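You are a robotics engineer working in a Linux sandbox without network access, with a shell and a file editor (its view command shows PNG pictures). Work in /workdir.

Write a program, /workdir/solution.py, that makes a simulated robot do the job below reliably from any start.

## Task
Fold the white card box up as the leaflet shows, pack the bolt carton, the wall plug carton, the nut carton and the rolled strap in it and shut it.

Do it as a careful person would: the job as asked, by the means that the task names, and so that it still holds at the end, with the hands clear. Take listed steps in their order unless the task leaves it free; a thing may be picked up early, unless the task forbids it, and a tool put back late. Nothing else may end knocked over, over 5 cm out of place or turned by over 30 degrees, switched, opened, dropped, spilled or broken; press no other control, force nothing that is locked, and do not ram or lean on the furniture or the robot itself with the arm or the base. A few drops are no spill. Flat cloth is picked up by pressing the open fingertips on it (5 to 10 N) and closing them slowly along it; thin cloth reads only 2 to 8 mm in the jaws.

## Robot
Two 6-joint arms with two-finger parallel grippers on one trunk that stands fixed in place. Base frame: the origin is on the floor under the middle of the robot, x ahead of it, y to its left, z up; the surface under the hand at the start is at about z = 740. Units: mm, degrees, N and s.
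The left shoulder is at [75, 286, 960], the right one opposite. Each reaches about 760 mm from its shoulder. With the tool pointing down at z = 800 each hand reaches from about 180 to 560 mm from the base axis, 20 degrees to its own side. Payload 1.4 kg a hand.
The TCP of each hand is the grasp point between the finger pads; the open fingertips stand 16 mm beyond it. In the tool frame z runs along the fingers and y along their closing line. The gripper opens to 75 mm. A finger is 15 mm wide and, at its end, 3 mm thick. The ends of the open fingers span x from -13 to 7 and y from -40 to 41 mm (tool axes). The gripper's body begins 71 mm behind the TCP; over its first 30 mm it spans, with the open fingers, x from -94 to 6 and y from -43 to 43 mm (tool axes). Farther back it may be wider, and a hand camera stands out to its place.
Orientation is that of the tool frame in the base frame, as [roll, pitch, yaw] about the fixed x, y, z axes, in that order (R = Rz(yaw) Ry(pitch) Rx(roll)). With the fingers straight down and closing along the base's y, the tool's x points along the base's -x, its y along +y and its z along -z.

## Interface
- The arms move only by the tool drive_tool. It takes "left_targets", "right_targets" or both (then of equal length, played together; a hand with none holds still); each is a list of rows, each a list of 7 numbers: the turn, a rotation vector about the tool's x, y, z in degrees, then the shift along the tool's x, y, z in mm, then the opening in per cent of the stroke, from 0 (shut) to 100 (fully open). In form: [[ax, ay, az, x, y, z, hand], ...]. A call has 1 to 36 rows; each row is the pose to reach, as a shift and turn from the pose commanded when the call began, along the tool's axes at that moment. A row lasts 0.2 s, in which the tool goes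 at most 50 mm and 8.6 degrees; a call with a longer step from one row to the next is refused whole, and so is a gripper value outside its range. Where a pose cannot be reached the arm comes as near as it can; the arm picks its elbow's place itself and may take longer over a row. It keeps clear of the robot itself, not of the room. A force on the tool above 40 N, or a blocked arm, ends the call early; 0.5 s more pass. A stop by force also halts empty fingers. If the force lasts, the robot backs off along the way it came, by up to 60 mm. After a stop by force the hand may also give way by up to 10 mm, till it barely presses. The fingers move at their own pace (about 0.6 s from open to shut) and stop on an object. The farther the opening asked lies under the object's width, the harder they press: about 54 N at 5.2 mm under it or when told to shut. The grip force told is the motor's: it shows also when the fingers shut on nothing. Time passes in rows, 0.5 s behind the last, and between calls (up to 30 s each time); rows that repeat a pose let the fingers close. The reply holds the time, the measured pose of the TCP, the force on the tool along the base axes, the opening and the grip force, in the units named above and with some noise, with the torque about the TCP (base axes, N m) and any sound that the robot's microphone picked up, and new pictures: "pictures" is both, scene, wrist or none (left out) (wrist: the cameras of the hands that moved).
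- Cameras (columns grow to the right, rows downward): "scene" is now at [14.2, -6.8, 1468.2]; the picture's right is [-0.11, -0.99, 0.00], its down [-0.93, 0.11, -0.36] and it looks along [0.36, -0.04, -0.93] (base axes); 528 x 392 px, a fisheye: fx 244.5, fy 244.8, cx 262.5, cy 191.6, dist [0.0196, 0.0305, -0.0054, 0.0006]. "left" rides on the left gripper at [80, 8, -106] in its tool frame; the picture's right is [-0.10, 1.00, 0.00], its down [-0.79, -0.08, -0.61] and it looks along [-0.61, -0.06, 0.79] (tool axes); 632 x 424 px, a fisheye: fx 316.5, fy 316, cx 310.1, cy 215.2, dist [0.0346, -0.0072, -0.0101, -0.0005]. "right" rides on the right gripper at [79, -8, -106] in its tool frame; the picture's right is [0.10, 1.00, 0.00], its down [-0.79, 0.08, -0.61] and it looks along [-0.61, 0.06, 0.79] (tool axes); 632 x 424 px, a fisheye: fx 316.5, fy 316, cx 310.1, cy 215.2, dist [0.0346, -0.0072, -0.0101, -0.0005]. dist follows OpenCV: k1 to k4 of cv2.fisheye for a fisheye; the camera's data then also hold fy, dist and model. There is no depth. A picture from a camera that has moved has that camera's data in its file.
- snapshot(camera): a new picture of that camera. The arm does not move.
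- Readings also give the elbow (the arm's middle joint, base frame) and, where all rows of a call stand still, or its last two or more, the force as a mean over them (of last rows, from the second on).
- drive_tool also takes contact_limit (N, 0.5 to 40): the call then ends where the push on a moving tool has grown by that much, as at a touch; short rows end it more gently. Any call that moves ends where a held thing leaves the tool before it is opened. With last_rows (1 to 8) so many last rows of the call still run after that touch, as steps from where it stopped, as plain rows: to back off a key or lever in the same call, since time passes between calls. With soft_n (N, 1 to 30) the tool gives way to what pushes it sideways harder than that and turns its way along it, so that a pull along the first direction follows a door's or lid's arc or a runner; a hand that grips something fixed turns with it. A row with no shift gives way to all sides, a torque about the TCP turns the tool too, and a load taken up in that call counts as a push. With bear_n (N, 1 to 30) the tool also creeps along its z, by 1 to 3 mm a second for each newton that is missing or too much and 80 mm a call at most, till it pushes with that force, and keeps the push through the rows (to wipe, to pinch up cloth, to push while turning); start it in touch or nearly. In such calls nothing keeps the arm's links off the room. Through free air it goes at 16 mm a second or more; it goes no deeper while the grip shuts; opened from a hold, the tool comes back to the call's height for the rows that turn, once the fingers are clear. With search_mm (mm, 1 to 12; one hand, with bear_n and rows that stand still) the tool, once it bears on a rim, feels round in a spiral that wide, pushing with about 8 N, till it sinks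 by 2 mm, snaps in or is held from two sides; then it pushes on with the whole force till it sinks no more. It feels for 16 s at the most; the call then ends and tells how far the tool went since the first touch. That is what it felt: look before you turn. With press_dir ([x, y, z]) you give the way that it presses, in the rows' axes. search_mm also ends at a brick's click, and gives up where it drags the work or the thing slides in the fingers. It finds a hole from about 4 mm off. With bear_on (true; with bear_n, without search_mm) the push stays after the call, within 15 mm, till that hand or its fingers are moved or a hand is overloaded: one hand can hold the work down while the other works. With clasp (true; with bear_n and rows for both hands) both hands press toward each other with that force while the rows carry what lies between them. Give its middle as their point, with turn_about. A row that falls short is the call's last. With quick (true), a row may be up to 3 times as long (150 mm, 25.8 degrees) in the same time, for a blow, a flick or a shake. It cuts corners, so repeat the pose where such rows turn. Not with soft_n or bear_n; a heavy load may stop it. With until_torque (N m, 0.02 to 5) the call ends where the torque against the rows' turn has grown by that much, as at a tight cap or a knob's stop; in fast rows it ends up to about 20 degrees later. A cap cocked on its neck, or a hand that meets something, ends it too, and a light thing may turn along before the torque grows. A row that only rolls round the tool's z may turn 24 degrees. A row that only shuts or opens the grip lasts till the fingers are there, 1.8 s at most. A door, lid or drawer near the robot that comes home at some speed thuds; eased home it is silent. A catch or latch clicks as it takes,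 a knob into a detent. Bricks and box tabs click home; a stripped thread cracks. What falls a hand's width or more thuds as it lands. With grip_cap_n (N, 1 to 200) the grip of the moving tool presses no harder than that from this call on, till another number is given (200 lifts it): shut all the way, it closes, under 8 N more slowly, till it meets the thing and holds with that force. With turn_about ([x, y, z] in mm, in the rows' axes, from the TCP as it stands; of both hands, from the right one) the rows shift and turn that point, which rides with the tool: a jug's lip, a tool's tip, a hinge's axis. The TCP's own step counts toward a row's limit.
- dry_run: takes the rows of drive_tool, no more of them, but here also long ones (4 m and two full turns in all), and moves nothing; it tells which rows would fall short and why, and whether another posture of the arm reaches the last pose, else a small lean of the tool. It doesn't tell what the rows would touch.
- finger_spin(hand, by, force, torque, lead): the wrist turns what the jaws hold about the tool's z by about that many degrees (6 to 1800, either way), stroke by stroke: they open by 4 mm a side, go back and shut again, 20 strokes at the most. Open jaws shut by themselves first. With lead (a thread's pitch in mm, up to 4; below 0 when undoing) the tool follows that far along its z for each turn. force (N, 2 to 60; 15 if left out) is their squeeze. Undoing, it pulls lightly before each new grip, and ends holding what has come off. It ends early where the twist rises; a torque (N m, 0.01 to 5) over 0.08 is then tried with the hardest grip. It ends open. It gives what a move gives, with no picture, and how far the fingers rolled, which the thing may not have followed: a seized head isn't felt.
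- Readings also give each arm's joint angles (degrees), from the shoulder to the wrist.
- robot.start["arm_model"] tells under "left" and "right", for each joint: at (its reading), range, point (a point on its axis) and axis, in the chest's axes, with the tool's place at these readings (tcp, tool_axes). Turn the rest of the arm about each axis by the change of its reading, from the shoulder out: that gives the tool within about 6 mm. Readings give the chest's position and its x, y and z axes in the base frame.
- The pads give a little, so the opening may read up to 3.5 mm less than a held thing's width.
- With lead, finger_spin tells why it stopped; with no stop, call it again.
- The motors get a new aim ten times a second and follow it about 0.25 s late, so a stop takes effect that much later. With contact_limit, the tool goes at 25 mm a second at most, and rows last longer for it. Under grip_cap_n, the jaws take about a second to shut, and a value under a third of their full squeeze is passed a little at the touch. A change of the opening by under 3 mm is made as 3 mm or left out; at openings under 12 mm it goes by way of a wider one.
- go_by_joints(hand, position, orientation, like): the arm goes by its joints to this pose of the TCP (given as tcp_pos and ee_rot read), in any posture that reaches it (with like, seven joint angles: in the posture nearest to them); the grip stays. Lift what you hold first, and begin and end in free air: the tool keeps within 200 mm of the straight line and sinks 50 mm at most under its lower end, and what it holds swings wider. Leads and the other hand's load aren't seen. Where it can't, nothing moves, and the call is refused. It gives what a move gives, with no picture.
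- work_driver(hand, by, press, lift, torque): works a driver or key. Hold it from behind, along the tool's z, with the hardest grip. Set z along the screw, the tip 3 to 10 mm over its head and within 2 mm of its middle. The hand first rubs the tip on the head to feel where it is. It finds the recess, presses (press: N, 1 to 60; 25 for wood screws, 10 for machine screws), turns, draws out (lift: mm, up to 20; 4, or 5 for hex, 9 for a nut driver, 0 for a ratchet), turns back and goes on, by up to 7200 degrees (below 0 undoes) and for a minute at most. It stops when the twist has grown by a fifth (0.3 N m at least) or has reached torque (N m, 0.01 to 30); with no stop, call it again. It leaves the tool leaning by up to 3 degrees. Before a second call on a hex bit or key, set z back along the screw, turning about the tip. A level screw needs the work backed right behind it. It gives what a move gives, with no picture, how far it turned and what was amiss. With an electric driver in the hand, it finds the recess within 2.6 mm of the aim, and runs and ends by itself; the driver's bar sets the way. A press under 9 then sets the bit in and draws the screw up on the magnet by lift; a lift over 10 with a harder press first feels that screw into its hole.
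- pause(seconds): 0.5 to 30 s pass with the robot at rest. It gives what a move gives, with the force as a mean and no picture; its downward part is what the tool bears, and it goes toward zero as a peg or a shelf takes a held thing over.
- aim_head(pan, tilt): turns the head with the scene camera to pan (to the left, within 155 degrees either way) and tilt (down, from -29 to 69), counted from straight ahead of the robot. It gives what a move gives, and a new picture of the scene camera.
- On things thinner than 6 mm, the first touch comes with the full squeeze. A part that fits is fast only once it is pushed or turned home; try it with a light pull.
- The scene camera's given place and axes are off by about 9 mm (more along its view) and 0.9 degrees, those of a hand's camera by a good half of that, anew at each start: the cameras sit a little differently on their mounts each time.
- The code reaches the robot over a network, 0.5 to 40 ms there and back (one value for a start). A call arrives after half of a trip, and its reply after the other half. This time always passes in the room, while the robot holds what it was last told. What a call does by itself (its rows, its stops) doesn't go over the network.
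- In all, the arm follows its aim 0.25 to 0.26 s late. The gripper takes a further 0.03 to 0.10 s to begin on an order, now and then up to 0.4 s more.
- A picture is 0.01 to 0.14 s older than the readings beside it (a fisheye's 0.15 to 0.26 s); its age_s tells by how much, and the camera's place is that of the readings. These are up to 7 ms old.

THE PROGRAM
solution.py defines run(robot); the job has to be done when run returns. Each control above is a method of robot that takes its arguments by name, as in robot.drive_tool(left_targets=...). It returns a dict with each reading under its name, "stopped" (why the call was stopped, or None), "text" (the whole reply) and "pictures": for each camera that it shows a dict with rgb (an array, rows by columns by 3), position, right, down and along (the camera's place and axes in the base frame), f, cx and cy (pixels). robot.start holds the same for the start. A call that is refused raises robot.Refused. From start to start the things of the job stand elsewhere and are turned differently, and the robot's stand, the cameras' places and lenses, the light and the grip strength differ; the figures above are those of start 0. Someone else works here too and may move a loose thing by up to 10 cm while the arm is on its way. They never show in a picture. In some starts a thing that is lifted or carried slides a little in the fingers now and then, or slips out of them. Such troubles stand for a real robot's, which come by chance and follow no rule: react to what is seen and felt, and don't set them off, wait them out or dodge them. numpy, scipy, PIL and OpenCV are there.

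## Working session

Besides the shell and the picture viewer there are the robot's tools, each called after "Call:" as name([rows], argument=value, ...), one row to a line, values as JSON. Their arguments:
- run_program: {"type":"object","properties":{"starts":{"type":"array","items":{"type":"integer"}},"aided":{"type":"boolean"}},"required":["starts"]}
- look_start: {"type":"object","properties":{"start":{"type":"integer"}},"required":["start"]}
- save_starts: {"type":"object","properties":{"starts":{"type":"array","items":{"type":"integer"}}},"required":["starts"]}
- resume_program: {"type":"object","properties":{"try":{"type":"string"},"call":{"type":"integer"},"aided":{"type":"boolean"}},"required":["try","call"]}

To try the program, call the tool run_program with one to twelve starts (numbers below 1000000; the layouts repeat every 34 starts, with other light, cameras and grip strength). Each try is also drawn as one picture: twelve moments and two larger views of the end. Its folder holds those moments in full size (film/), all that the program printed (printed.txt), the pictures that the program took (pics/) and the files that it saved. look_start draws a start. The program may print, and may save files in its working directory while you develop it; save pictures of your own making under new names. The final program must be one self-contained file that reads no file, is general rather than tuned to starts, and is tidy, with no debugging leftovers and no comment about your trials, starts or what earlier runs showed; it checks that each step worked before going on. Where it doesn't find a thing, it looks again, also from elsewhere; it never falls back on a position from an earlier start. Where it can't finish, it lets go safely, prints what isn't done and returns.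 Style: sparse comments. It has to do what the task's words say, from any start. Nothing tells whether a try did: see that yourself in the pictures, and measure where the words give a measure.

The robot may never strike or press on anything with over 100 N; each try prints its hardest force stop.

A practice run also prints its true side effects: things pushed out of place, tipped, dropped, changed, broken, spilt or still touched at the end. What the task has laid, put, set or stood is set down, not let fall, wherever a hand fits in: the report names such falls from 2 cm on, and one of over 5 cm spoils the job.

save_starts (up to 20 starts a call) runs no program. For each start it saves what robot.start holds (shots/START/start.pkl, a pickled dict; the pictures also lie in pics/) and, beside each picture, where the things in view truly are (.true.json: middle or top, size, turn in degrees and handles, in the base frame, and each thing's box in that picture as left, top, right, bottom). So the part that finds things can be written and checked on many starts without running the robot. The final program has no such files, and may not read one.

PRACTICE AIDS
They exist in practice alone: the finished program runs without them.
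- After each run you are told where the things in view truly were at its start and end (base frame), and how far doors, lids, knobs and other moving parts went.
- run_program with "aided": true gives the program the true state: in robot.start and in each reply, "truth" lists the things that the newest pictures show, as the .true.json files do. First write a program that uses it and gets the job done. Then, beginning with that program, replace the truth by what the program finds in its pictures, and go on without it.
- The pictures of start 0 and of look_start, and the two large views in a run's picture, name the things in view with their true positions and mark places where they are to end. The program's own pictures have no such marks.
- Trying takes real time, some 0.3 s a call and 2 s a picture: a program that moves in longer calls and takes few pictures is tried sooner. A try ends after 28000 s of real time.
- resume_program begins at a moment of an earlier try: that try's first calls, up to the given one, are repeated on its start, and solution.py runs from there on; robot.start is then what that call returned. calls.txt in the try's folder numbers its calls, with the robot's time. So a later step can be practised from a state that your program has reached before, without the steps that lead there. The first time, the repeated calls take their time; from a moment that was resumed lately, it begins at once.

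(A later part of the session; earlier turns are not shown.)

```bash
cd /workdir; ls -la dev; cat dev/mk.sh; cat dev/base.py; cat dev/model.py
```

```text
total 524
drwxr-xr-x 2 agent agent   4096 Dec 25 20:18 .
drwxr-xr-x 7 agent agent   4096 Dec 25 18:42 ..
-rw-r--r-- 1 agent agent   5918 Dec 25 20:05 arm.py
-rw-r--r-- 1 agent agent   4132 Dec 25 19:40 base.py
-rw-r--r-- 1 agent agent  29468 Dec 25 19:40 bel0.pkl
-rw-r--r-- 1 agent agent 145948 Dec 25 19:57 cal.pkl
-rw-r--r-- 1 agent agent   3619 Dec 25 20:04 devbot.py
-rw-r--r-- 1 agent agent   2859 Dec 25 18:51 devlib.py
-rw-r--r-- 1 agent agent   1450 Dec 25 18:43 exp0.py
-rw-r--r-- 1 agent agent   2124 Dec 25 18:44 exp1.py
-rw-r--r-- 1 agent agent   1758 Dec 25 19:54 exp10.py
-rw-r--r-- 1 agent agent    720 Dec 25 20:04 exp11.py
-rw-r--r-- 1 agent agent    917 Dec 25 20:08 exp12.py
-rw-r--r-- 1 agent agent    668 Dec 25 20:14 exp13.py
-rw-r--r-- 1 agent agent   1417 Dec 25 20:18 exp14.py
-rw-r--r-- 1 agent agent   1175 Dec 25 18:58 exp2.py
-rw-r--r-- 1 agent agent   1416 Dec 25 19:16 exp3.py
-rw-r--r-- 1 agent agent    663 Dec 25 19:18 exp4.py
-rw-r--r-- 1 agent agent    922 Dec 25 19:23 exp5.py
-rw-r--r-- 1 agent agent    953 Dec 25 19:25 exp6.py
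-rw-r--r-- 1 agent agent   1102 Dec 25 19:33 exp7.py
-rw-r--r-- 1 agent agent   1110 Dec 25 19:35 exp8.py
-rw-r--r-- 1 agent agent   1435 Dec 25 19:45 exp9.py
-rw-r--r-- 1 agent agent   2020 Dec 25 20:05 fake.py
-rw-r--r-- 1 agent agent   7994 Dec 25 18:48 fits0.pkl
-rw-r--r-- 1 agent agent   1459 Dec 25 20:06 hsearch.py
-rw-r--r-- 1 agent agent 117733 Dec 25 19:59 layouts.pkl
-rw-r--r-- 1 agent agent    771 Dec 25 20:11 lg.py
-rw-r--r-- 1 agent agent   2189 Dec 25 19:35 lib1.py
-rw-r--r-- 1 agent agent   7640 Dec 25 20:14 lib2.py
-rwxr-xr-x 1 agent agent     96 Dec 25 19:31 mk.sh
-rw-r--r-- 1 agent agent   4555 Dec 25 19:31 model.py
-rw-r--r-- 1 agent agent    726 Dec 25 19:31 plan.py
-rw-r--r-- 1 agent agent   1000 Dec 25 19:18 show.py
-rw-r--r-- 1 agent agent  11976 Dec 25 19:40 sight.py
-rw-r--r-- 1 agent agent   1783 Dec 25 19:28 t_arm.py
-rw-r--r-- 1 agent agent   1165 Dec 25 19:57 t_cal.py
-rw-r--r-- 1 agent agent   2359 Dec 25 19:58 t_cal2.py
-rw-r--r-- 1 agent agent   1219 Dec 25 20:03 t_cal3.py
-rw-r--r-- 1 agent agent   3700 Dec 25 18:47 t_fit0.py
-rw-r--r-- 1 agent agent    582 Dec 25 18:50 t_fr.py
-rw-r--r-- 1 agent agent   1148 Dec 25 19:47 t_fr2.py
-rw-r--r-- 1 agent agent   1045 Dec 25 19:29 t_grip.py
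-rw-r--r-- 1 agent agent    728 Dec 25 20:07 t_h1.py
-rw-r--r-- 1 agent agent   1563 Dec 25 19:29 t_k.py
-rw-r--r-- 1 agent agent   1995 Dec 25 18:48 t_kin.py
-rw-r--r-- 1 agent agent   1030 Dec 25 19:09 t_lay.py
-rw-r--r-- 1 agent agent   1096 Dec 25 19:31 t_p1.py
-rw-r--r-- 1 agent agent    437 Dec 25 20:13 t_p2.py
-rw-r--r-- 1 agent agent    617 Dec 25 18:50 t_reach.py
-rw-r--r-- 1 agent agent    883 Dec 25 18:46 t_rect.py
-rw-r--r-- 1 agent agent    583 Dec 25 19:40 t_v1.py
-rw-r--r-- 1 agent agent   1092 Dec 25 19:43 t_v2.py
-rw-r--r-- 1 agent agent   2406 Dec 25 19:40 vt.py
#!/bin/sh
cd /workdir; cat dev/base.py dev/model.py dev/arm.py dev/devbot.py "$@" > solution.py
import numpy as np
import cv2
from scipy.ndimage import map_coordinates
from scipy.spatial.distance import cdist
from scipy.spatial.transform import Rotation as Rot

HANDS = ('left', 'right')
DOWN = np.diag([-1.0, 1.0, -1.0])


def unit(v):
    v = np.asarray(v, float)
    return v / np.linalg.norm(v)


def rot(v):
    """Rotation matrix of a rotation vector in degrees."""
    return cv2.Rodrigues(np.radians(np.asarray(v, float)))[0]


def rotvec(R):
    return Rot.from_matrix(R[:3, :3]).as_rotvec(degrees=True)


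def rx(a):
    return rot([a, 0, 0])


def ry(a):
    return rot([0, a, 0])


def rz(a):
    return rot([0, 0, a])


def pose(p=(0, 0, 0), R=np.eye(3)):
    T = np.eye(4)
    T[:3, :3], T[:3, 3] = R, p
    return T


def inv(T):
    return pose(-T[:3, :3].T @ T[:3, 3], T[:3, :3].T)


def apply(T, p):
    return np.asarray(p, float) @ T[:3, :3].T + T[:3, 3]


def turn(point, axis, angle):
    R = rot(np.asarray(axis, float) * angle)
    return pose(point - R @ point, R)


def blend(A, B, t):
    return pose(A[:3, 3] + t * (B[:3, 3] - A[:3, 3]), A[:3, :3] @ rot(t * rotvec(A[:3, :3].T @ B[:3, :3])))


def read_pose(r, h):
    return pose(r[h + '_tcp_pos'], Rot.from_euler('xyz', r[h + '_ee_rot'], degrees=True).as_matrix())


class Chain:
    """Kinematics of one arm in the base frame."""

    def __init__(self, start, h):
        m = start['arm_model'][h]
        k = [i for i, r in enumerate(m['range']) if r[1] > r[0]]
        self.k = k
        chest = np.round(np.array(start['chest position']) / 10) * 10
        self.at = np.array(m['at'])[k]
        self.lo, self.hi = np.array(m['range'])[k].T
        self.point = np.array(m['point'])[k] + chest
        self.axis = np.array([unit(a) for a in np.array(m['axis'])[k]])
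        self.tool = pose(m['tcp'] + chest, Rot.from_matrix(np.array(m['tool_axes']).T).as_matrix())

    def fk(self, q):
        T, pts, axes = np.eye(4), [], []
        for p, a, d in zip(self.point, self.axis, q - self.at):
            pts.append(apply(T, p))
            axes.append(T[:3, :3] @ a)
            T = T @ turn(p, a, d)
        return T @ self.tool, np.array(pts), np.array(axes)

    def ik(self, goal, q, steps=40):
        q = np.array(q, float)
        for _ in range(steps):
            T, pts, axes = self.fk(q)
            e = np.r_[goal[:3, 3] - T[:3, 3], 3 * rotvec(goal[:3, :3] @ T[:3, :3].T)]
            if np.abs(e).max() < 0.05:
                break
            J = np.vstack([np.radians(np.cross(axes, T[:3, 3] - pts)).T, 3 * axes.T])
            dq = np.linalg.solve(J.T @ J + 0.01 * np.eye(6), J.T @ e)
            q = np.clip(q + dq * min(1, 25 / np.abs(dq).max()), self.lo, self.hi)
        return q, np.linalg.norm(e)


class Camera:
    """Fisheye camera; T is its pose in whatever frame the points are given in."""

    def __init__(self, pic):
        self.rgb = pic.get('rgb')
        self.f = np.array([pic['f'], pic.get('fy', pic['f'])])
        self.c = np.array([pic['cx'], pic['cy']])
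        self.k = np.array(pic.get('dist', [0, 0, 0, 0]), float)
        R = np.array([pic['right'], pic['down'], pic['along']], float).T
        self.T = pose(pic['position'], Rot.from_matrix(R).as_matrix())

    def warp(self, t):
        t2 = t * t
        return t * (1 + t2 * (self.k[0] + t2 * (self.k[1] + t2 * (self.k[2] + t2 * self.k[3]))))

    def pixel(self, q):
        r = np.hypot(q[..., 0], q[..., 1]) + 1e-9
        t = np.minimum(np.arctan2(r, q[..., 2]), 1.5)
        return q[..., :2] * (self.warp(t) / r)[..., None] * self.f + self.c

    def project(self, p, T=None):
        return self.pixel(apply(inv(self.T if T is None else T), p))

    def ray(self, uv):
        d = (np.asarray(uv, float) - self.c) / self.f
        td = np.linalg.norm(d, axis=-1) + 1e-9
        t = td.copy()
        for _ in range(8):
            t = t * td / self.warp(t)
        return np.concatenate([d * (np.sin(t) / td)[..., None], np.cos(t)[..., None]], -1)

    def on_plane(self, uv, z, T=None):
        T = self.T if T is None else T
        d = self.ray(uv) @ T[:3, :3].T
        return T[:3, 3] + d * ((z - T[2, 3]) / d[..., 2])[..., None]


# The blank, in its own frame: origin under the middle of the floor, x across, y toward the lid.
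CARD = 3.0


def mirrored(half):
    return half + [(-x, y) for x, y in half[::-1]]


def make_panels():
    """name: (parent, point on the crease, crease axis, outline)"""
    p = {'floor': (None, (0, 0), (1, 0), mirrored([(101.5, -76.5), (101.5, 76.5)])),
         'wall': ('floor', (0, -76.6), (-1, 0), mirrored([(98, -129.6), (98, -76.6)])),
         'top': ('wall', (0, -129.6), (-1, 0), mirrored([(98, -136.3), (98, -129.6)])),
         'inner': ('top', (0, -136.3), (-1, 0), mirrored([(40, -187.5), (41, -190), (73, -190), (74, -187.5),
                                                          (96, -187.5), (98, -136.3)])),
         'back': ('floor', (0, 76.6), (1, 0), mirrored([(98, 76.6), (98, 129.9)])),
         'lid': ('back', (0, 129.9), (1, 0), mirrored([(97, 129.9), (97, 273)])),
         'flap': ('lid', (0, 273), (1, 0), mirrored([(93, 273), (81, 318)]))}
    for s, end in ((-1, 'near'), (1, 'far')):
        def shape(points, t=1):
            points = [(s * x, t * y) for x, y in points]
            return points[::s * t]
        p[end + ' side'] = ('floor', (s * 101.5, 0), (0, -s),
                            shape([(101.5, -74), (154.5, -74), (154.5, 74), (101.5, 74)]))
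        for t, which in ((-1, 'front'), (1, 'back')):
            p[f'{end} {which} ear'] = (end + ' side', (0, t * 73.2), (t, 0),
                                       shape([(104, 73.2), (153, 73.2), (153, 113), (143, 132), (104, 132)], t))
        p[end + ' wing'] = ('lid', (s * 97, 0), (0, -s),
                            shape([(97, 135), (110, 139), (122, 150), (133, 166), (142, 186), (142, 249), (97, 266)]))
    return {k: (parent, np.r_[at, CARD / 2], np.r_[axis, 0.0], np.array(outline, float))
            for k, (parent, at, axis, outline) in p.items()}


PANELS = make_panels()


def unfold(frame, angles):
    """Pose of each panel: it takes points of the flat blank to where they now are."""
    poses = {}
    for name, (parent, at, axis, _) in PANELS.items():
        poses[name] = frame if parent is None else poses[parent] @ turn(at, axis, angles.get(name, 0))
    return poses


def outline_distance(outline, p):
    """Distance of plane points from a polygon, negative inside."""
    a, d = outline, np.roll(outline, -1, 0) - outline
    w = p[:, None] - a
    t = np.clip((w * d).sum(2) / (d * d).sum(1), 0, 1)
    gap = np.linalg.norm(w - t[..., None] * d, axis=2).min(1)
    spans = (w[..., 1] >= 0) != (w[..., 1] >= d[:, 1])
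    beyond = (w[..., 0] * d[:, 1] - w[..., 1] * d[:, 0]) * d[:, 1] < 0
    return np.where((spans & beyond).sum(1) % 2, -gap, gap)


def beads(capsules):
    """Rows of x, y, z, radius along capsules."""
    return np.vstack([np.c_[np.linspace(a, b, n), np.linspace(*np.broadcast_to(r, 2), n)]
                      for a, b, r in capsules for n in [int(np.linalg.norm(np.subtract(b, a)) / np.min(r) / 0.8) + 2]])


def hand_beads(opening):
    parts = [((x, -32, z), (x, 32, z), 12) for x in (-84, -64, -44, -24, -5) for z in (-82, -93)]
    parts += [((-44, 0, -110), (-44, 0, -150), 31), ((-10, 0, -112), (75, 0, -122), 11), ((88, -6, -118), (88, 6, -118), 20)]
    for s in (-1, 1):
        for z, back in ((14, -5), (8, -10), (1, -15), (-7, -20), (-16, -25), (-26, -32), (-37, -42), (-48, -55), (-60, -80)):
            r = 1.5 + 0.125 * (16 - z)
            y = s * (opening / 2 + r)
            parts.append(((7 - r, y, z), (back + r, y, z), r))
    return beads(parts)


def arm_beads(chain, q, opening):
    """Spheres that fill the arm and the hand, in the base frame."""
    T, p, axis = chain.fk(q)
    along = rot(13.7 * axis[2]) @ unit(p[3] - p[2])
    knee = p[3] - 195 * along
    arm = beads([(p[0], p[1], 45), (p[1], p[2], 34), (p[2], knee, 46), (knee, p[3], 28), (p[2], p[3], 28),
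                 (p[3] - 6 * axis[3], p[3] + 6 * axis[3], 35), (p[3], p[4], 30), (p[4] - 45 * axis[4], p[4] + 35 * axis[4], 35)])
    hand = hand_beads(opening)
    return np.vstack([arm, np.c_[apply(T, hand[:, :3]), hand[:, 3]]])


def bead_gap(a, b):
    return (cdist(a[:, :3], b[:, :3]) - a[:, 3:] - b[:, 3]).min()


def card_gaps(balls, poses):
    """Least clearance between the spheres and each panel."""
    gaps = {}
    for name, T in poses.items():
        p = apply(inv(T), balls[:, :3])
        side = np.maximum(outline_distance(PANELS[name][3], p[:, :2]), 0)
        gaps[name] = (np.hypot(side, np.maximum(np.abs(p[:, 2] - CARD / 2) - CARD / 2, 0)) - balls[:, 3]).min()
    return gaps
```

```bash
cd /workdir; cat dev/arm.py; cat dev/devbot.py
```

```text
class Failed(Exception):
    pass


UP = np.array([0.0, 0.0, 1.0])
TIP = np.array([0.0, 0.0, 16.0])
STROKE = 75.0
SOFT = np.array([0.19, 0.19, 0.19, 2.3, 3.0, 5.7])  # give of the motors, degrees per N m
FLEX = np.array([0.1, 0.08, 0.05, 0.6, 0.6, 0.8])  # give beyond the motors, which no reading shows
DRAG = np.array([0.1, 0.38, 0.33, 0.5, 0.5, 0.4])  # lag from friction, degrees
PLAY = np.array([0.11, 0.08, 0.03, 0.1, 0.1, 0.12])


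def aim(lean, heading, camera):
    """Tool axes: leaning from straight down toward heading, with the camera's side toward the azimuth `camera`."""
    return rot(rz(heading) @ [0, -lean, 0]) @ rz(camera - 180) @ DOWN


def place(p, R, point=TIP):
    """Tool pose that puts its `point` at p."""
    return pose(np.asarray(p, float) - R @ point, R)


class Arm:
    """One arm. Poses given to it are true ones; `zero` holds the errors of its joint readings."""

    def __init__(self, bot, h):
        self.bot, self.h = bot, h
        self.chain = Chain(bot.now, h)
        self.zero = np.zeros(6)
        self.opening = min(STROKE, bot.now[h + '_opening'])
        self.point = TIP
        self.resync()

    def resync(self):
        self.cmd, self.push, self.drag = read_pose(self.bot.now, self.h), np.zeros(3), np.zeros(6)
        self.aimed = self.joints
        self.goal = self.tool

    @property
    def readings(self):
        return np.array(self.bot.now[self.h + '_joint angles'])[self.chain.k]

    def sag(self, q, push, point):
        """How far the joints lie from their readings, and the torque that the push takes."""
        T, pts, axes = self.chain.fk(q)
        weight = np.cross(axes, apply(T, [-20, 0, -110]) - pts)[:, 2] * -0.008
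        torque = np.cross(axes, apply(T, point) - pts) @ push / 1000
        return self.zero + FLEX * (weight - torque) - PLAY * self.drag / DRAG, torque

    @property
    def joints(self):
        return self.readings + self.sag(self.readings, self.push, self.point)[0]

    @property
    def tool(self):
        return self.chain.fk(self.joints)[0] @ inv(self.chain.fk(self.readings)[0]) @ read_pose(self.bot.now, self.h)

    @property
    def force(self):
        return np.array(self.bot.now[self.h + '_wrist_force'])

    def solve(self, T):
        """Joint angles for a pose, or None."""
        x, y = T[:2, 3] - self.chain.point[0, :2]
        swing = np.degrees(np.arctan2(y, x)) * np.sign(self.chain.axis[0, 2])
        for roll in (0, 80, -80):
            q, miss = self.chain.ik(T, [swing, 40, 90, 40, 90, roll], 60)
            if miss < 0.5:
                return q

    def rows(self, path, openings, forces, point, step):
        """Commands that lead through the poses, allowing for the joints' give and friction."""
        rows, q, last = [], self.aimed, self.cmd
        was = self.goal, self.opening, self.push
        worst, other = np.full(3, 999.), self.bot.other(self).beads()
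        for now in zip(path, openings, forces):
            D = inv(was[0]) @ now[0]
            n = int(max(np.linalg.norm(D[:3, 3]) / step, np.linalg.norm(rotvec(D)) / 7)) + 1
            for t in np.arange(1, n + 1) / n:
                T, gap, F = blend(was[0], now[0], t), was[1] + t * (now[1] - was[1]), was[2] + t * (now[2] - was[2])
                before, (q, miss) = q, self.chain.ik(T, q)
                if miss > 2:
                    raise Failed(f'the {self.h} arm cannot reach {T[:3, 3].round()} {q}')
                worst = np.minimum(worst, [q[2], bead_gap(arm_beads(self.chain, q, gap), other), min((q - self.chain.lo).min(), (self.chain.hi - q).min())])
                self.drag = np.clip(self.drag + 4 * (q - before), -DRAG, DRAG)
                sag, torque = self.sag(q, F, point)
                G = self.chain.fk(np.clip(q - sag + SOFT * torque + self.drag, self.chain.lo, self.chain.hi))[0]
                D = inv(last) @ G
                m = int(max(np.linalg.norm(D[:3, 3]) / 48, np.linalg.norm(rotvec(D)) / 8.3)) + 1
                rows += [(blend(last, G, (i + 1) / m), gap) for i in range(m)]
                last = G
            was = now
        self.aimed = q
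        if (worst < [33, 20, 2]).any(): print('   LOW elbow, gap, limit', self.h, worst, q)
        return rows

    def move(self, path, opening=None, force=(0, 0, 0), point=TIP, step=35, still=0, **options):
        """Drives through the poses, leaning on the joints so as to push with `force` at `point` there."""
        path = path if isinstance(path, list) else [path]
        if np.ndim(opening) == 0 and opening is not None:
            self.opening = opening
        openings = np.broadcast_to(self.opening if opening is None else opening, len(path))
        forces = np.broadcast_to(np.asarray(force, float), (len(path), 3))
        rows = self.rows(path, openings, forces, point, step)
        rows += rows[-1:] * still
        self.goal, self.push, self.point = path[-1], forces[-1], point
        for i in range(0, len(rows), 36):
            part = [(inv(self.cmd) @ G, gap) for G, gap in rows[i:i + 36]]
            targets = [[*rotvec(E), *E[:3, 3], float(np.clip(100 * gap / STROKE, 0, 100))] for E, gap in part]
            reply = self.bot.call('drive_tool', **{self.h + '_targets': targets}, **options)
            self.cmd, self.opening = rows[i + len(part) - 1]
            if reply['stopped'] or 'reach' in reply['text']:
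                print('   STOP', self.h, reply['stopped'], [l for l in reply['text'].split('\n') if 'reach' in l])
                self.resync()
                return False
        return True

    def grip(self, opening, still=3, **options):
        return self.move(self.goal, opening, self.push, self.point, still=still, **options)

    def error(self):
        T = self.tool
        return np.r_[apply(self.goal, self.point) - apply(T, self.point), rotvec(self.goal @ inv(T))]

    def beads(self):
        return arm_beads(self.chain, self.joints, self.opening)


import pickle, os, copy
np.set_printoptions(suppress=True, linewidth=190, precision=1)
DQ = {'left': np.array([-0.06, -0.1, 0.12, 0.46, 0.74, -0.88]), 'right': np.array([0.3, -0.02, -0.09, -0.62, 1.02, -1.68])}
SHORT = {'left side': 'near side', 'right side': 'far side', 'left front ear': 'near front ear', 'right front ear': 'far front ear', 'left back ear': 'near back ear', 'right back ear': 'far back ear', 'front wall': 'wall', 'wall top': 'top', 'inner wall': 'inner', 'back wall': 'back', 'lid': 'lid', 'lid flap': 'flap', 'left lid wing': 'near wing', 'right lid wing': 'far wing'}
class Bot:
    def __init__(s, robot, start=0):
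        s.robot = robot; s.n = 0; s.log = []
        s.now = dict(robot.start)
        s0 = pickle.load(open(f'/workdir/shots/{start}/start.pkl', 'rb'))
        s.now['arm_model'] = s0['arm_model']; s.now['chest position'] = s0['chest position']
        s.left, s.right = Arm(s, 'left'), Arm(s, 'right')
        s.ang = {}; s.B = np.eye(4); s.things = {}
        for a in (s.left, s.right): a.zero = DQ[a.h]; a.resync()
    def resume(s, run, n):
        st = pickle.load(open(f'/workdir/runs/{run}/state.pkl', 'rb'))
        s.n = n; s.B, s.ang = st[n]['B'], st[n]['ang']; s.now.update(st[n]['now'])
        for a in (s.left, s.right): a.__dict__.update(st[n][a.h])
        s.states = {k: v for k, v in st.items() if k <= n}
    states = {}
    def keep(s):
        s.states[s.n] = dict(B=s.B, ang=dict(s.ang), now={k: v for k, v in s.now.items() if k not in ('pictures', 'truth')}, **{a.h: copy.deepcopy({k: v for k, v in a.__dict__.items() if k not in ('bot', 'chain')}) for a in (s.left, s.right)})
    def mark(s, name):
        s.keep(); print(f'== {name}: call {s.n}')
        pickle.dump(s.states, open('state.pkl', 'wb')); pickle.dump(s.log, open('log.pkl', 'wb'))
    def call(s, name, **k):
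        r = getattr(s.robot, name)(**k); s.n += 1
        if name != 'snapshot':
            s.now = {k: v for k, v in s.now.items() if 'mean' not in k}
        s.now.update(r)
        for l in r['text'].split('\n'):
            if 'sound' in l.lower() or 'heard' in l: print('   SOUND', l)
        s.log.append(dict(n=s.n, name=name, args=k, now=dict(s.now, pictures=r.get('pictures') or {}), cmd={a.h: a.cmd for a in (s.left, s.right)}, aimed={a.h: a.aimed for a in (s.left, s.right)}, drag={a.h: a.drag for a in (s.left, s.right)}, push={a.h: a.push for a in (s.left, s.right)}))
        return r
    def look(s, say='', cams=('scene',)):
        new = {}; th = {}
        for c in cams:
            for t in s.call('snapshot', camera=c).get('truth', []):
                th[t['name']] = t
                if 'now' in t: new[SHORT.get(t['name'][15:], t['name'])] = t['now']
        s.ang.update(new); s.things.update(th); b = th.get('white card box')
        if b:
            yaw = b['yaw']
            ax = [t['axis'] for n, t in th.items() if n[15:] in ('front wall', 'back wall', 'lid', 'inner wall')]
            s.B = pose([*b['centre'][:2], 740], rz(yaw))
        print(f'  [{s.n}] look', say, b and (b['centre'], b['yaw'], b['tilt']), ' '.join(f'{k if " " not in k else "".join(w[0] for w in k.split())}={v:.0f}' for k, v in new.items() if abs(v) > 0.7))
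    def say(s, a, what=''):
        point = a.point; T = inv(s.B) @ a.tool
        print(f'  [{s.n}]', a.h[0], what, 'at', apply(T, point), 'want', apply(inv(s.B) @ a.goal, point), 'F', a.force, 'op', s.now[a.h + '_opening'], 'gap', round(bead_gap(s.left.beads(), s.right.beads())))
    def at(s, p, R, point=TIP): return s.B @ place(p, R, point)
    def other(s, a): return s.right if a is s.left else s.left
```

```bash
cd /workdir; cat dev/lib2.py; cat dev/exp12.py dev/exp13.py dev/exp14.py
```

```text
def clearance(b, a, q, opening):
    balls = arm_beads(a.chain, q, opening)
    return np.array([min(card_gaps(balls, unfold(b.B, b.ang)).values()), bead_gap(balls, b.other(a).beads()),
                     (balls[:, 2] - balls[:, 3]).min() - 740])

def between(q0, q1, step=7):
    return list(np.linspace(q0, q1, int(np.abs(q1 - q0).max() / step) + 2)[1:])

def travel(b, a, T, opening):
    q0, q1 = a.aimed, a.solve(T)
    if q1 is None: raise Failed(f'{a.h} cannot reach {T[:3, 3]}')
    wide = max(opening, a.opening)
    need = np.minimum(np.minimum(clearance(b, a, q0, a.opening), clearance(b, a, q1, opening)) - 3, [12, 30, 10])
    best = None
    for height in (0, 45, 80, 120, 170, 230, 290):
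        vias = [a.chain.ik(pose(UP * max(0, 740 + height - apply(G, TIP)[2])) @ G, q)[0] for G, q in ((a.goal, q0), (T, q1))]
        legs = between(q0, vias[0], 3), between(*vias), between(vias[1], q1, 3)
        gaps = [a.opening] * len(legs[0]) + list(np.linspace(a.opening, opening, len(legs[1]))) + [opening] * len(legs[2])
        qs = sum(legs, [])
        short = min((clearance(b, a, q, g) - need).min() for q, g in zip(qs, gaps))
        if best is None or short > best[0]: best = short, qs, gaps, height
        if short >= 0: break
    if best[0] < 0: print('   TIGHT', a.h, best[0], best[3], need)
    a.move([a.chain.fk(q)[0] for q in best[1][:-1]] + [T], best[2], step=45, still=1)

def hold(b, a, p, R, opening=0, force=22, z=3):
    travel(b, a, b.at([*p, z + 15], R), opening)
    a.move([b.at([*p, z], R)] * 3, force=np.outer([0.1, 0.5, 1], -UP * force), step=8)
    b.say(a, 'hold')

def release(a, dz=20):
    a.move([a.goal, pose([0, 0, dz]) @ a.goal], point=a.point)

def drag(b, a, p, R, B1, force=14):
    hold(b, a, p, R, 75, force)
    T = B1 @ inv(b.B) @ a.goal
    d = unit(T[:3, 3] - a.goal[:3, 3]) * 0.4 * force
    a.move([a.goal, T], force=d - UP * force, step=14, still=1)
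    a.move(T, force=-UP * force); release(a); b.B = B1

def radial(s, t): return np.array([s * np.cos(np.radians(t)), 0, np.sin(np.radians(t))])

def side_stroke(b, a, s, V, R, t0, t1, push, down=5, hold=0):
    out = np.array([s, 0, 0.]); hinge = np.array([s * 101.5, V, 1.5])
    Rb = b.B[:3, :3]; sg = np.sign(R[:, 1] @ out)
    def op(t): return np.interp(t, [70, 120], [75, 25])
    def P(t): return np.array([0, sg * op(t) / 2, 16])
    edge = hinge + 53 * radial(s, t0); z = edge[2] - 16
    p0 = np.array([*(edge + 8 * out)[:2], max(z, -down)])
    travel(b, a, b.at([*p0[:2], edge[2] + 10], R, P(0)), 75)
    a.move(b.at(p0, R, P(0)), step=7, point=P(0), still=1); b.say(a, 'down')
    z = apply(inv(b.B) @ a.tool, P(0))[2]
    h = edge[2] - z
    def tip(t):
        w = np.clip((t - 65) / 20, 0, 1)
        return (hinge + 53 * radial(s, t) + R[:, 2] * h / -R[2, 2]) * (1 - w) + w * (hinge + 37 * radial(s, t) + 1.5 * radial(s, t - 90))
    def T(t, d=0): return b.at(tip(t) + d, R, P(t))
    def F(t): return Rb @ (-push * np.clip((80 - t) / 55, 0, 1) * radial(s, 0.7 * t) + (0.06 * min(t, 60) + 0.4) * radial(s, t + 90))
    low = (p0[2] - z) * UP * 0.6
    a.move([T(t0, low + [0, w, 0]) for w in (0, 4, -4, 0)], force=[-f * push * Rb @ out for f in (0.5, 1, 1, 1)], step=10, point=P(0), still=1)
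    b.say(a, 'at edge')
    ts = np.linspace(t0, t1, int((t1 - t0) / 7) + 2)
    a.move([T(t) for t in ts], [op(t) for t in ts], force=[F(t) for t in ts], step=12, point=P(t1), still=hold)
    b.say(a, f'{t1}')
    return T, op

def side(b, a, s):
    name = 'near side' if s < 0 else 'far side'; R = aim(8, 0 if s < 0 else 180, 90)
    for attempt in range(4):
        t0 = b.ang.get(name, 0)
        if t0 > 70: return
        if t0 < 14:
            T, op = side_stroke(b, a, s, 5 + 5 * s, R, t0, 50, 10); b.look('', ('left',))
            a.move([T(t, np.array([s * (50 - t) / 3, 0, 0])) for t in (40, 28)], point=a.point, still=1); b.look('rest', ('left',))
        else:
            T, op = side_stroke(b, a, s, 5 + 5 * s, R, t0, 142, 5, hold=6); b.look('', ('left',))
            ts = (120, 100, 80, 68)
            a.move([T(t) for t in ts], [op(t) for t in ts], still=1); b.look('rest', ('left',))
            a.move(pose(45 * UP) @ a.goal)

def ear(b, a, s, t, top=150, wait=8):
    end = 'near' if s < 0 else 'far'; name = f"{end} {'front' if t < 0 else 'back'} ear"
    x, z = np.array([0, s * t, 0.]), np.array([-s, 0, 0.])
    G = place([s * 134, t * (106 if s < 0 else 118), 1.5], np.array([x, np.cross(z, x), z]).T)
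    def T(side, angle, up=0): return unfold(b.B, {end + ' side': side, name: angle})[name] @ G @ pose([0, 0, -up])
    s0, t0 = (b.ang[end + ' side'] + 87) / 2, b.ang.get(name, 0)
    travel(b, a, T(s0, t0, 32), 36)
    a.move(T(s0, t0), still=1); a.grip(0); b.say(a, 'pinched')
    a.move([pose(-1.5 * UP) @ T(86, x) for x in np.linspace(t0, top, 29)], still=2); b.call('pause', seconds=wait); b.say(a, 'over'); b.look('', (a.h,))
    a.move([T(84, x) for x in np.linspace(top, 88, 10)]); a.grip(30)
    a.move(T(84, 88, 35), still=1); b.look('rest', (a.h,))

def front_point(wall, curl, r):
    """Point on the outer face of the front panels, r along them from the floor's crease."""
    name = 'wall' if r < 53 else 'inner'
    return apply(unfold(np.eye(4), {'wall': wall, 'top': curl / 2, 'inner': curl / 2})[name], [0, -76.6 - r, 0])

def front_lift(b, a, U=-20, lean=22, push=6, rise=60):
    R = aim(lean, 90, 180); P = lowtip(R, 75); Rb = b.B[:3, :3]; inward = np.array([0, 1., 0])
    edge = apply(unfold(np.eye(4), b.ang)['inner'], [U, -187.5, 1.5])
    p0 = np.array([U, edge[1] - 8, max(edge[2] - 16, -4)])
    travel(b, a, b.at([*p0[:2], edge[2] + 12], R, P), 75)
    a.move(b.at(p0, R, P), step=7, point=P, still=1); b.say(a, 'down')
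    p1 = p0 + 8 * inward
    a.move([b.at(p1 + [w, 0, 1], R, P) for w in (0, 4, -4, 0)], force=[f * push * Rb @ inward for f in (0.5, 1, 1, 1)], step=10, point=P, still=1)
    b.say(a, 'at edge')
    hs = np.linspace(0, 1, 7)
    def at(h): return p1 + [0, 1.45 * (111 - np.sqrt(111 ** 2 - (h * rise * 0.9) ** 2)), h * rise]
    a.move([b.at(at(h), R, P) for h in hs], force=[Rb @ (inward * push * (1 - 0.6 * h) + UP * 1.5 * h) for h in hs], step=12, point=P)
    b.say(a, 'up'); b.look('', (a.h,))
    a.move([b.at(at(0.7) - 8 * inward, R, P), b.at(at(0.5) - 25 * inward, R, P)], point=P, still=1); b.look('rest', (a.h,))

def lowtip(R, opening):
    P = np.array([0, opening / 2, 16.])
    Q = P * [1, -1, 1]
    return P if (R @ P)[2] < (R @ Q)[2] else Q

def roll_plan(b, U, side_lean, w0=10, c0=8, c1=180):
    """poses, openings, forces"""
    plan = []
    def add(A, lean, gap, tilt, F):
        R = rx(lean) @ aim(tilt, 0, 180); P = lowtip(R, gap) * [1, -1, 1]
        plan.append((b.at(A + [U, 0, 0], R, P), gap, b.B[:3, :3] @ F))
    for w in np.linspace(w0, 88, int((88 - w0) / 6) + 2):
        curl = np.interp(w, [w0, 88], [c0, 50])
        A = front_point(w, curl, np.interp(w, [10, 50], [100, 88]))
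        n = rx(-w - curl) @ UP
        gap = np.clip((A[2] - 28) / np.sin(np.radians(55)), 0, 62)
        add(A - 2 * n, 55, gap, 0, n * min(3, (w - w0) * 0.06))
    for curl in np.linspace(57, c1, int((c1 - 57) / 7) + 2):
        A, B = front_point(88, curl, 88), front_point(88, curl, 22)
        d = A - B; lean = np.clip(np.degrees(np.arctan2(d[2], d[1])), 3, 55)
        lean = min(lean, np.interp(curl, [130, 180], [55, 3]))
        add(A, lean, np.linalg.norm(d), side_lean * np.clip((55 - lean) / 30, 0, 1), np.array([0, 4, -np.interp(curl, [52, 90, 150, 180], [3, 5, 4, 2])]))
    return plan

def play(a, plan, **k):
    Ts, gaps, Fs = zip(*plan)
    a.move(list(Ts), list(gaps), force=list(Fs), step=14, **k)

def run(robot):
    b = Bot(robot); L, Rt = b.left, b.right
    b.B = pose([452.4, 74.2, 740], rz(-4)); B1 = pose([395, 245, 740], rz(0))
    for k in range(3):
        drag(b, L, [0, 0], aim(0, 0, 180 - 45 * k), B1)
        L.move(pose(50 * UP) @ L.goal, still=1); b.look('drag', ('left',))
        if np.linalg.norm(b.B[:3, 3] - B1[:3, 3]) < 8: break
    travel(b, L, b.at([-130, 30, 90], aim(0, 0, 90)), 75)
    hold(b, Rt, [-5, -57], aim(54, 77, 170)); b.look('held', ('left',)); b.mark('held')
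    side(b, L, -1)
    travel(b, L, b.at([130, 40, 110], aim(0, 0, 90)), 75)
    b.mark('near')
    side(b, L, 1)
    travel(b, L, b.at([100, 90, 110], aim(0, 0, 120)), 36); b.mark('sides')
    release(Rt); hold(b, Rt, [20, -172], aim(45, 75, 165)); b.look('held', ('left',))
    for s, t in ((1, 1), (1, -1), (-1, 1), (-1, -1)):
        print('ear', s, t); ear(b, L, s, t)
    b.look('', ('scene',)); b.mark('ears')
FAKE = {'lifted': {'wall': 9, 'top': 3, 'inner': 3}, 'up': {'wall': 45, 'top': 15, 'inner': 15}}
def run(robot):
    b = Bot(robot); L, Rt = b.left, b.right
    b.resume('025_start0', 64)
    release(Rt); hold(b, Rt, [10, -174], aim(48, 75, 165)); b.look('held', ('left',))
    for s, t, w in ((1, 1, 3), (1, -1, 10), (-1, 1, 20), (-1, -1, 30)):
        print('ear', s, t, w); ear(b, L, s, t, 152, w)
    b.mark('ears')
    release(Rt); travel(b, Rt, b.at([-20, -200, 60], aim(22, 90, 180)), 75)
    hold(b, L, [10, 30], aim(25, -90, 180), 0, 20); b.look('held', ('right',)); b.mark('held')
    front_lift(b, Rt); b.look('lifted', ('right', 'left')); b.mark('lifted')
def test(b, a, lean, op, push, down, slow, tilt=0, U=-20):
    R = rx(lean) @ aim(tilt, 0, 180); P = lowtip(R, op); Rb = b.B[:3, :3]; inward = np.array([0, 1., 0])
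    if op == 0: P = np.array([0, 0, 16.]) + R.T @ inward * 2
    p0 = np.array([U, -187.5 - 7, -down])
    a.move([pose(3 * UP) @ a.goal, b.at([*p0[:2], 13], R, P)], op, point=P, still=1)
    a.move(b.at(p0, R, P), step=9, point=P, still=1); z = apply(inv(b.B) @ a.tool, P)[2]
    p1 = p0 + 7 * inward
    a.move([b.at(p1, R, P)] * 2, force=[f * push * Rb @ inward for f in (0.5, 1)], step=10, point=P, still=2)
    e = apply(inv(b.B) @ a.tool, P); F = a.force
    a.move(b.at([*p1[:2], 14], R, P), force=push * Rb @ inward, step=slow, point=P, still=3)
    e2 = apply(inv(b.B) @ a.tool, P)
    th = {t['name'][15:]: t.get('now') for t in b.call('snapshot', camera='right').get('truth', [])}
    print(f'{b.n} lean {lean}/{tilt} op {op} push {push} down {down} slow {slow}: z {z:.1f} edge', e[1:], F[1:], 'up', e2[1:], th.get('front wall'), th.get('inner wall'))
    a.move(b.at([U, -200, 13], R, P), point=P)

def run(robot):
    b = Bot(robot); L, Rt = b.left, b.right
    b.resume('026_start0', 113)
    for op in (75, 0):
        for lean in (6, 14, 24):
            for push, down, slow in ((5, 4, 3), (10, 4, 3), (10, 7, 3), (10, 5, 9)):
                test(b, Rt, lean, op, push, down, slow)
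            b.look('', ('right',))
    b.mark('end')
```

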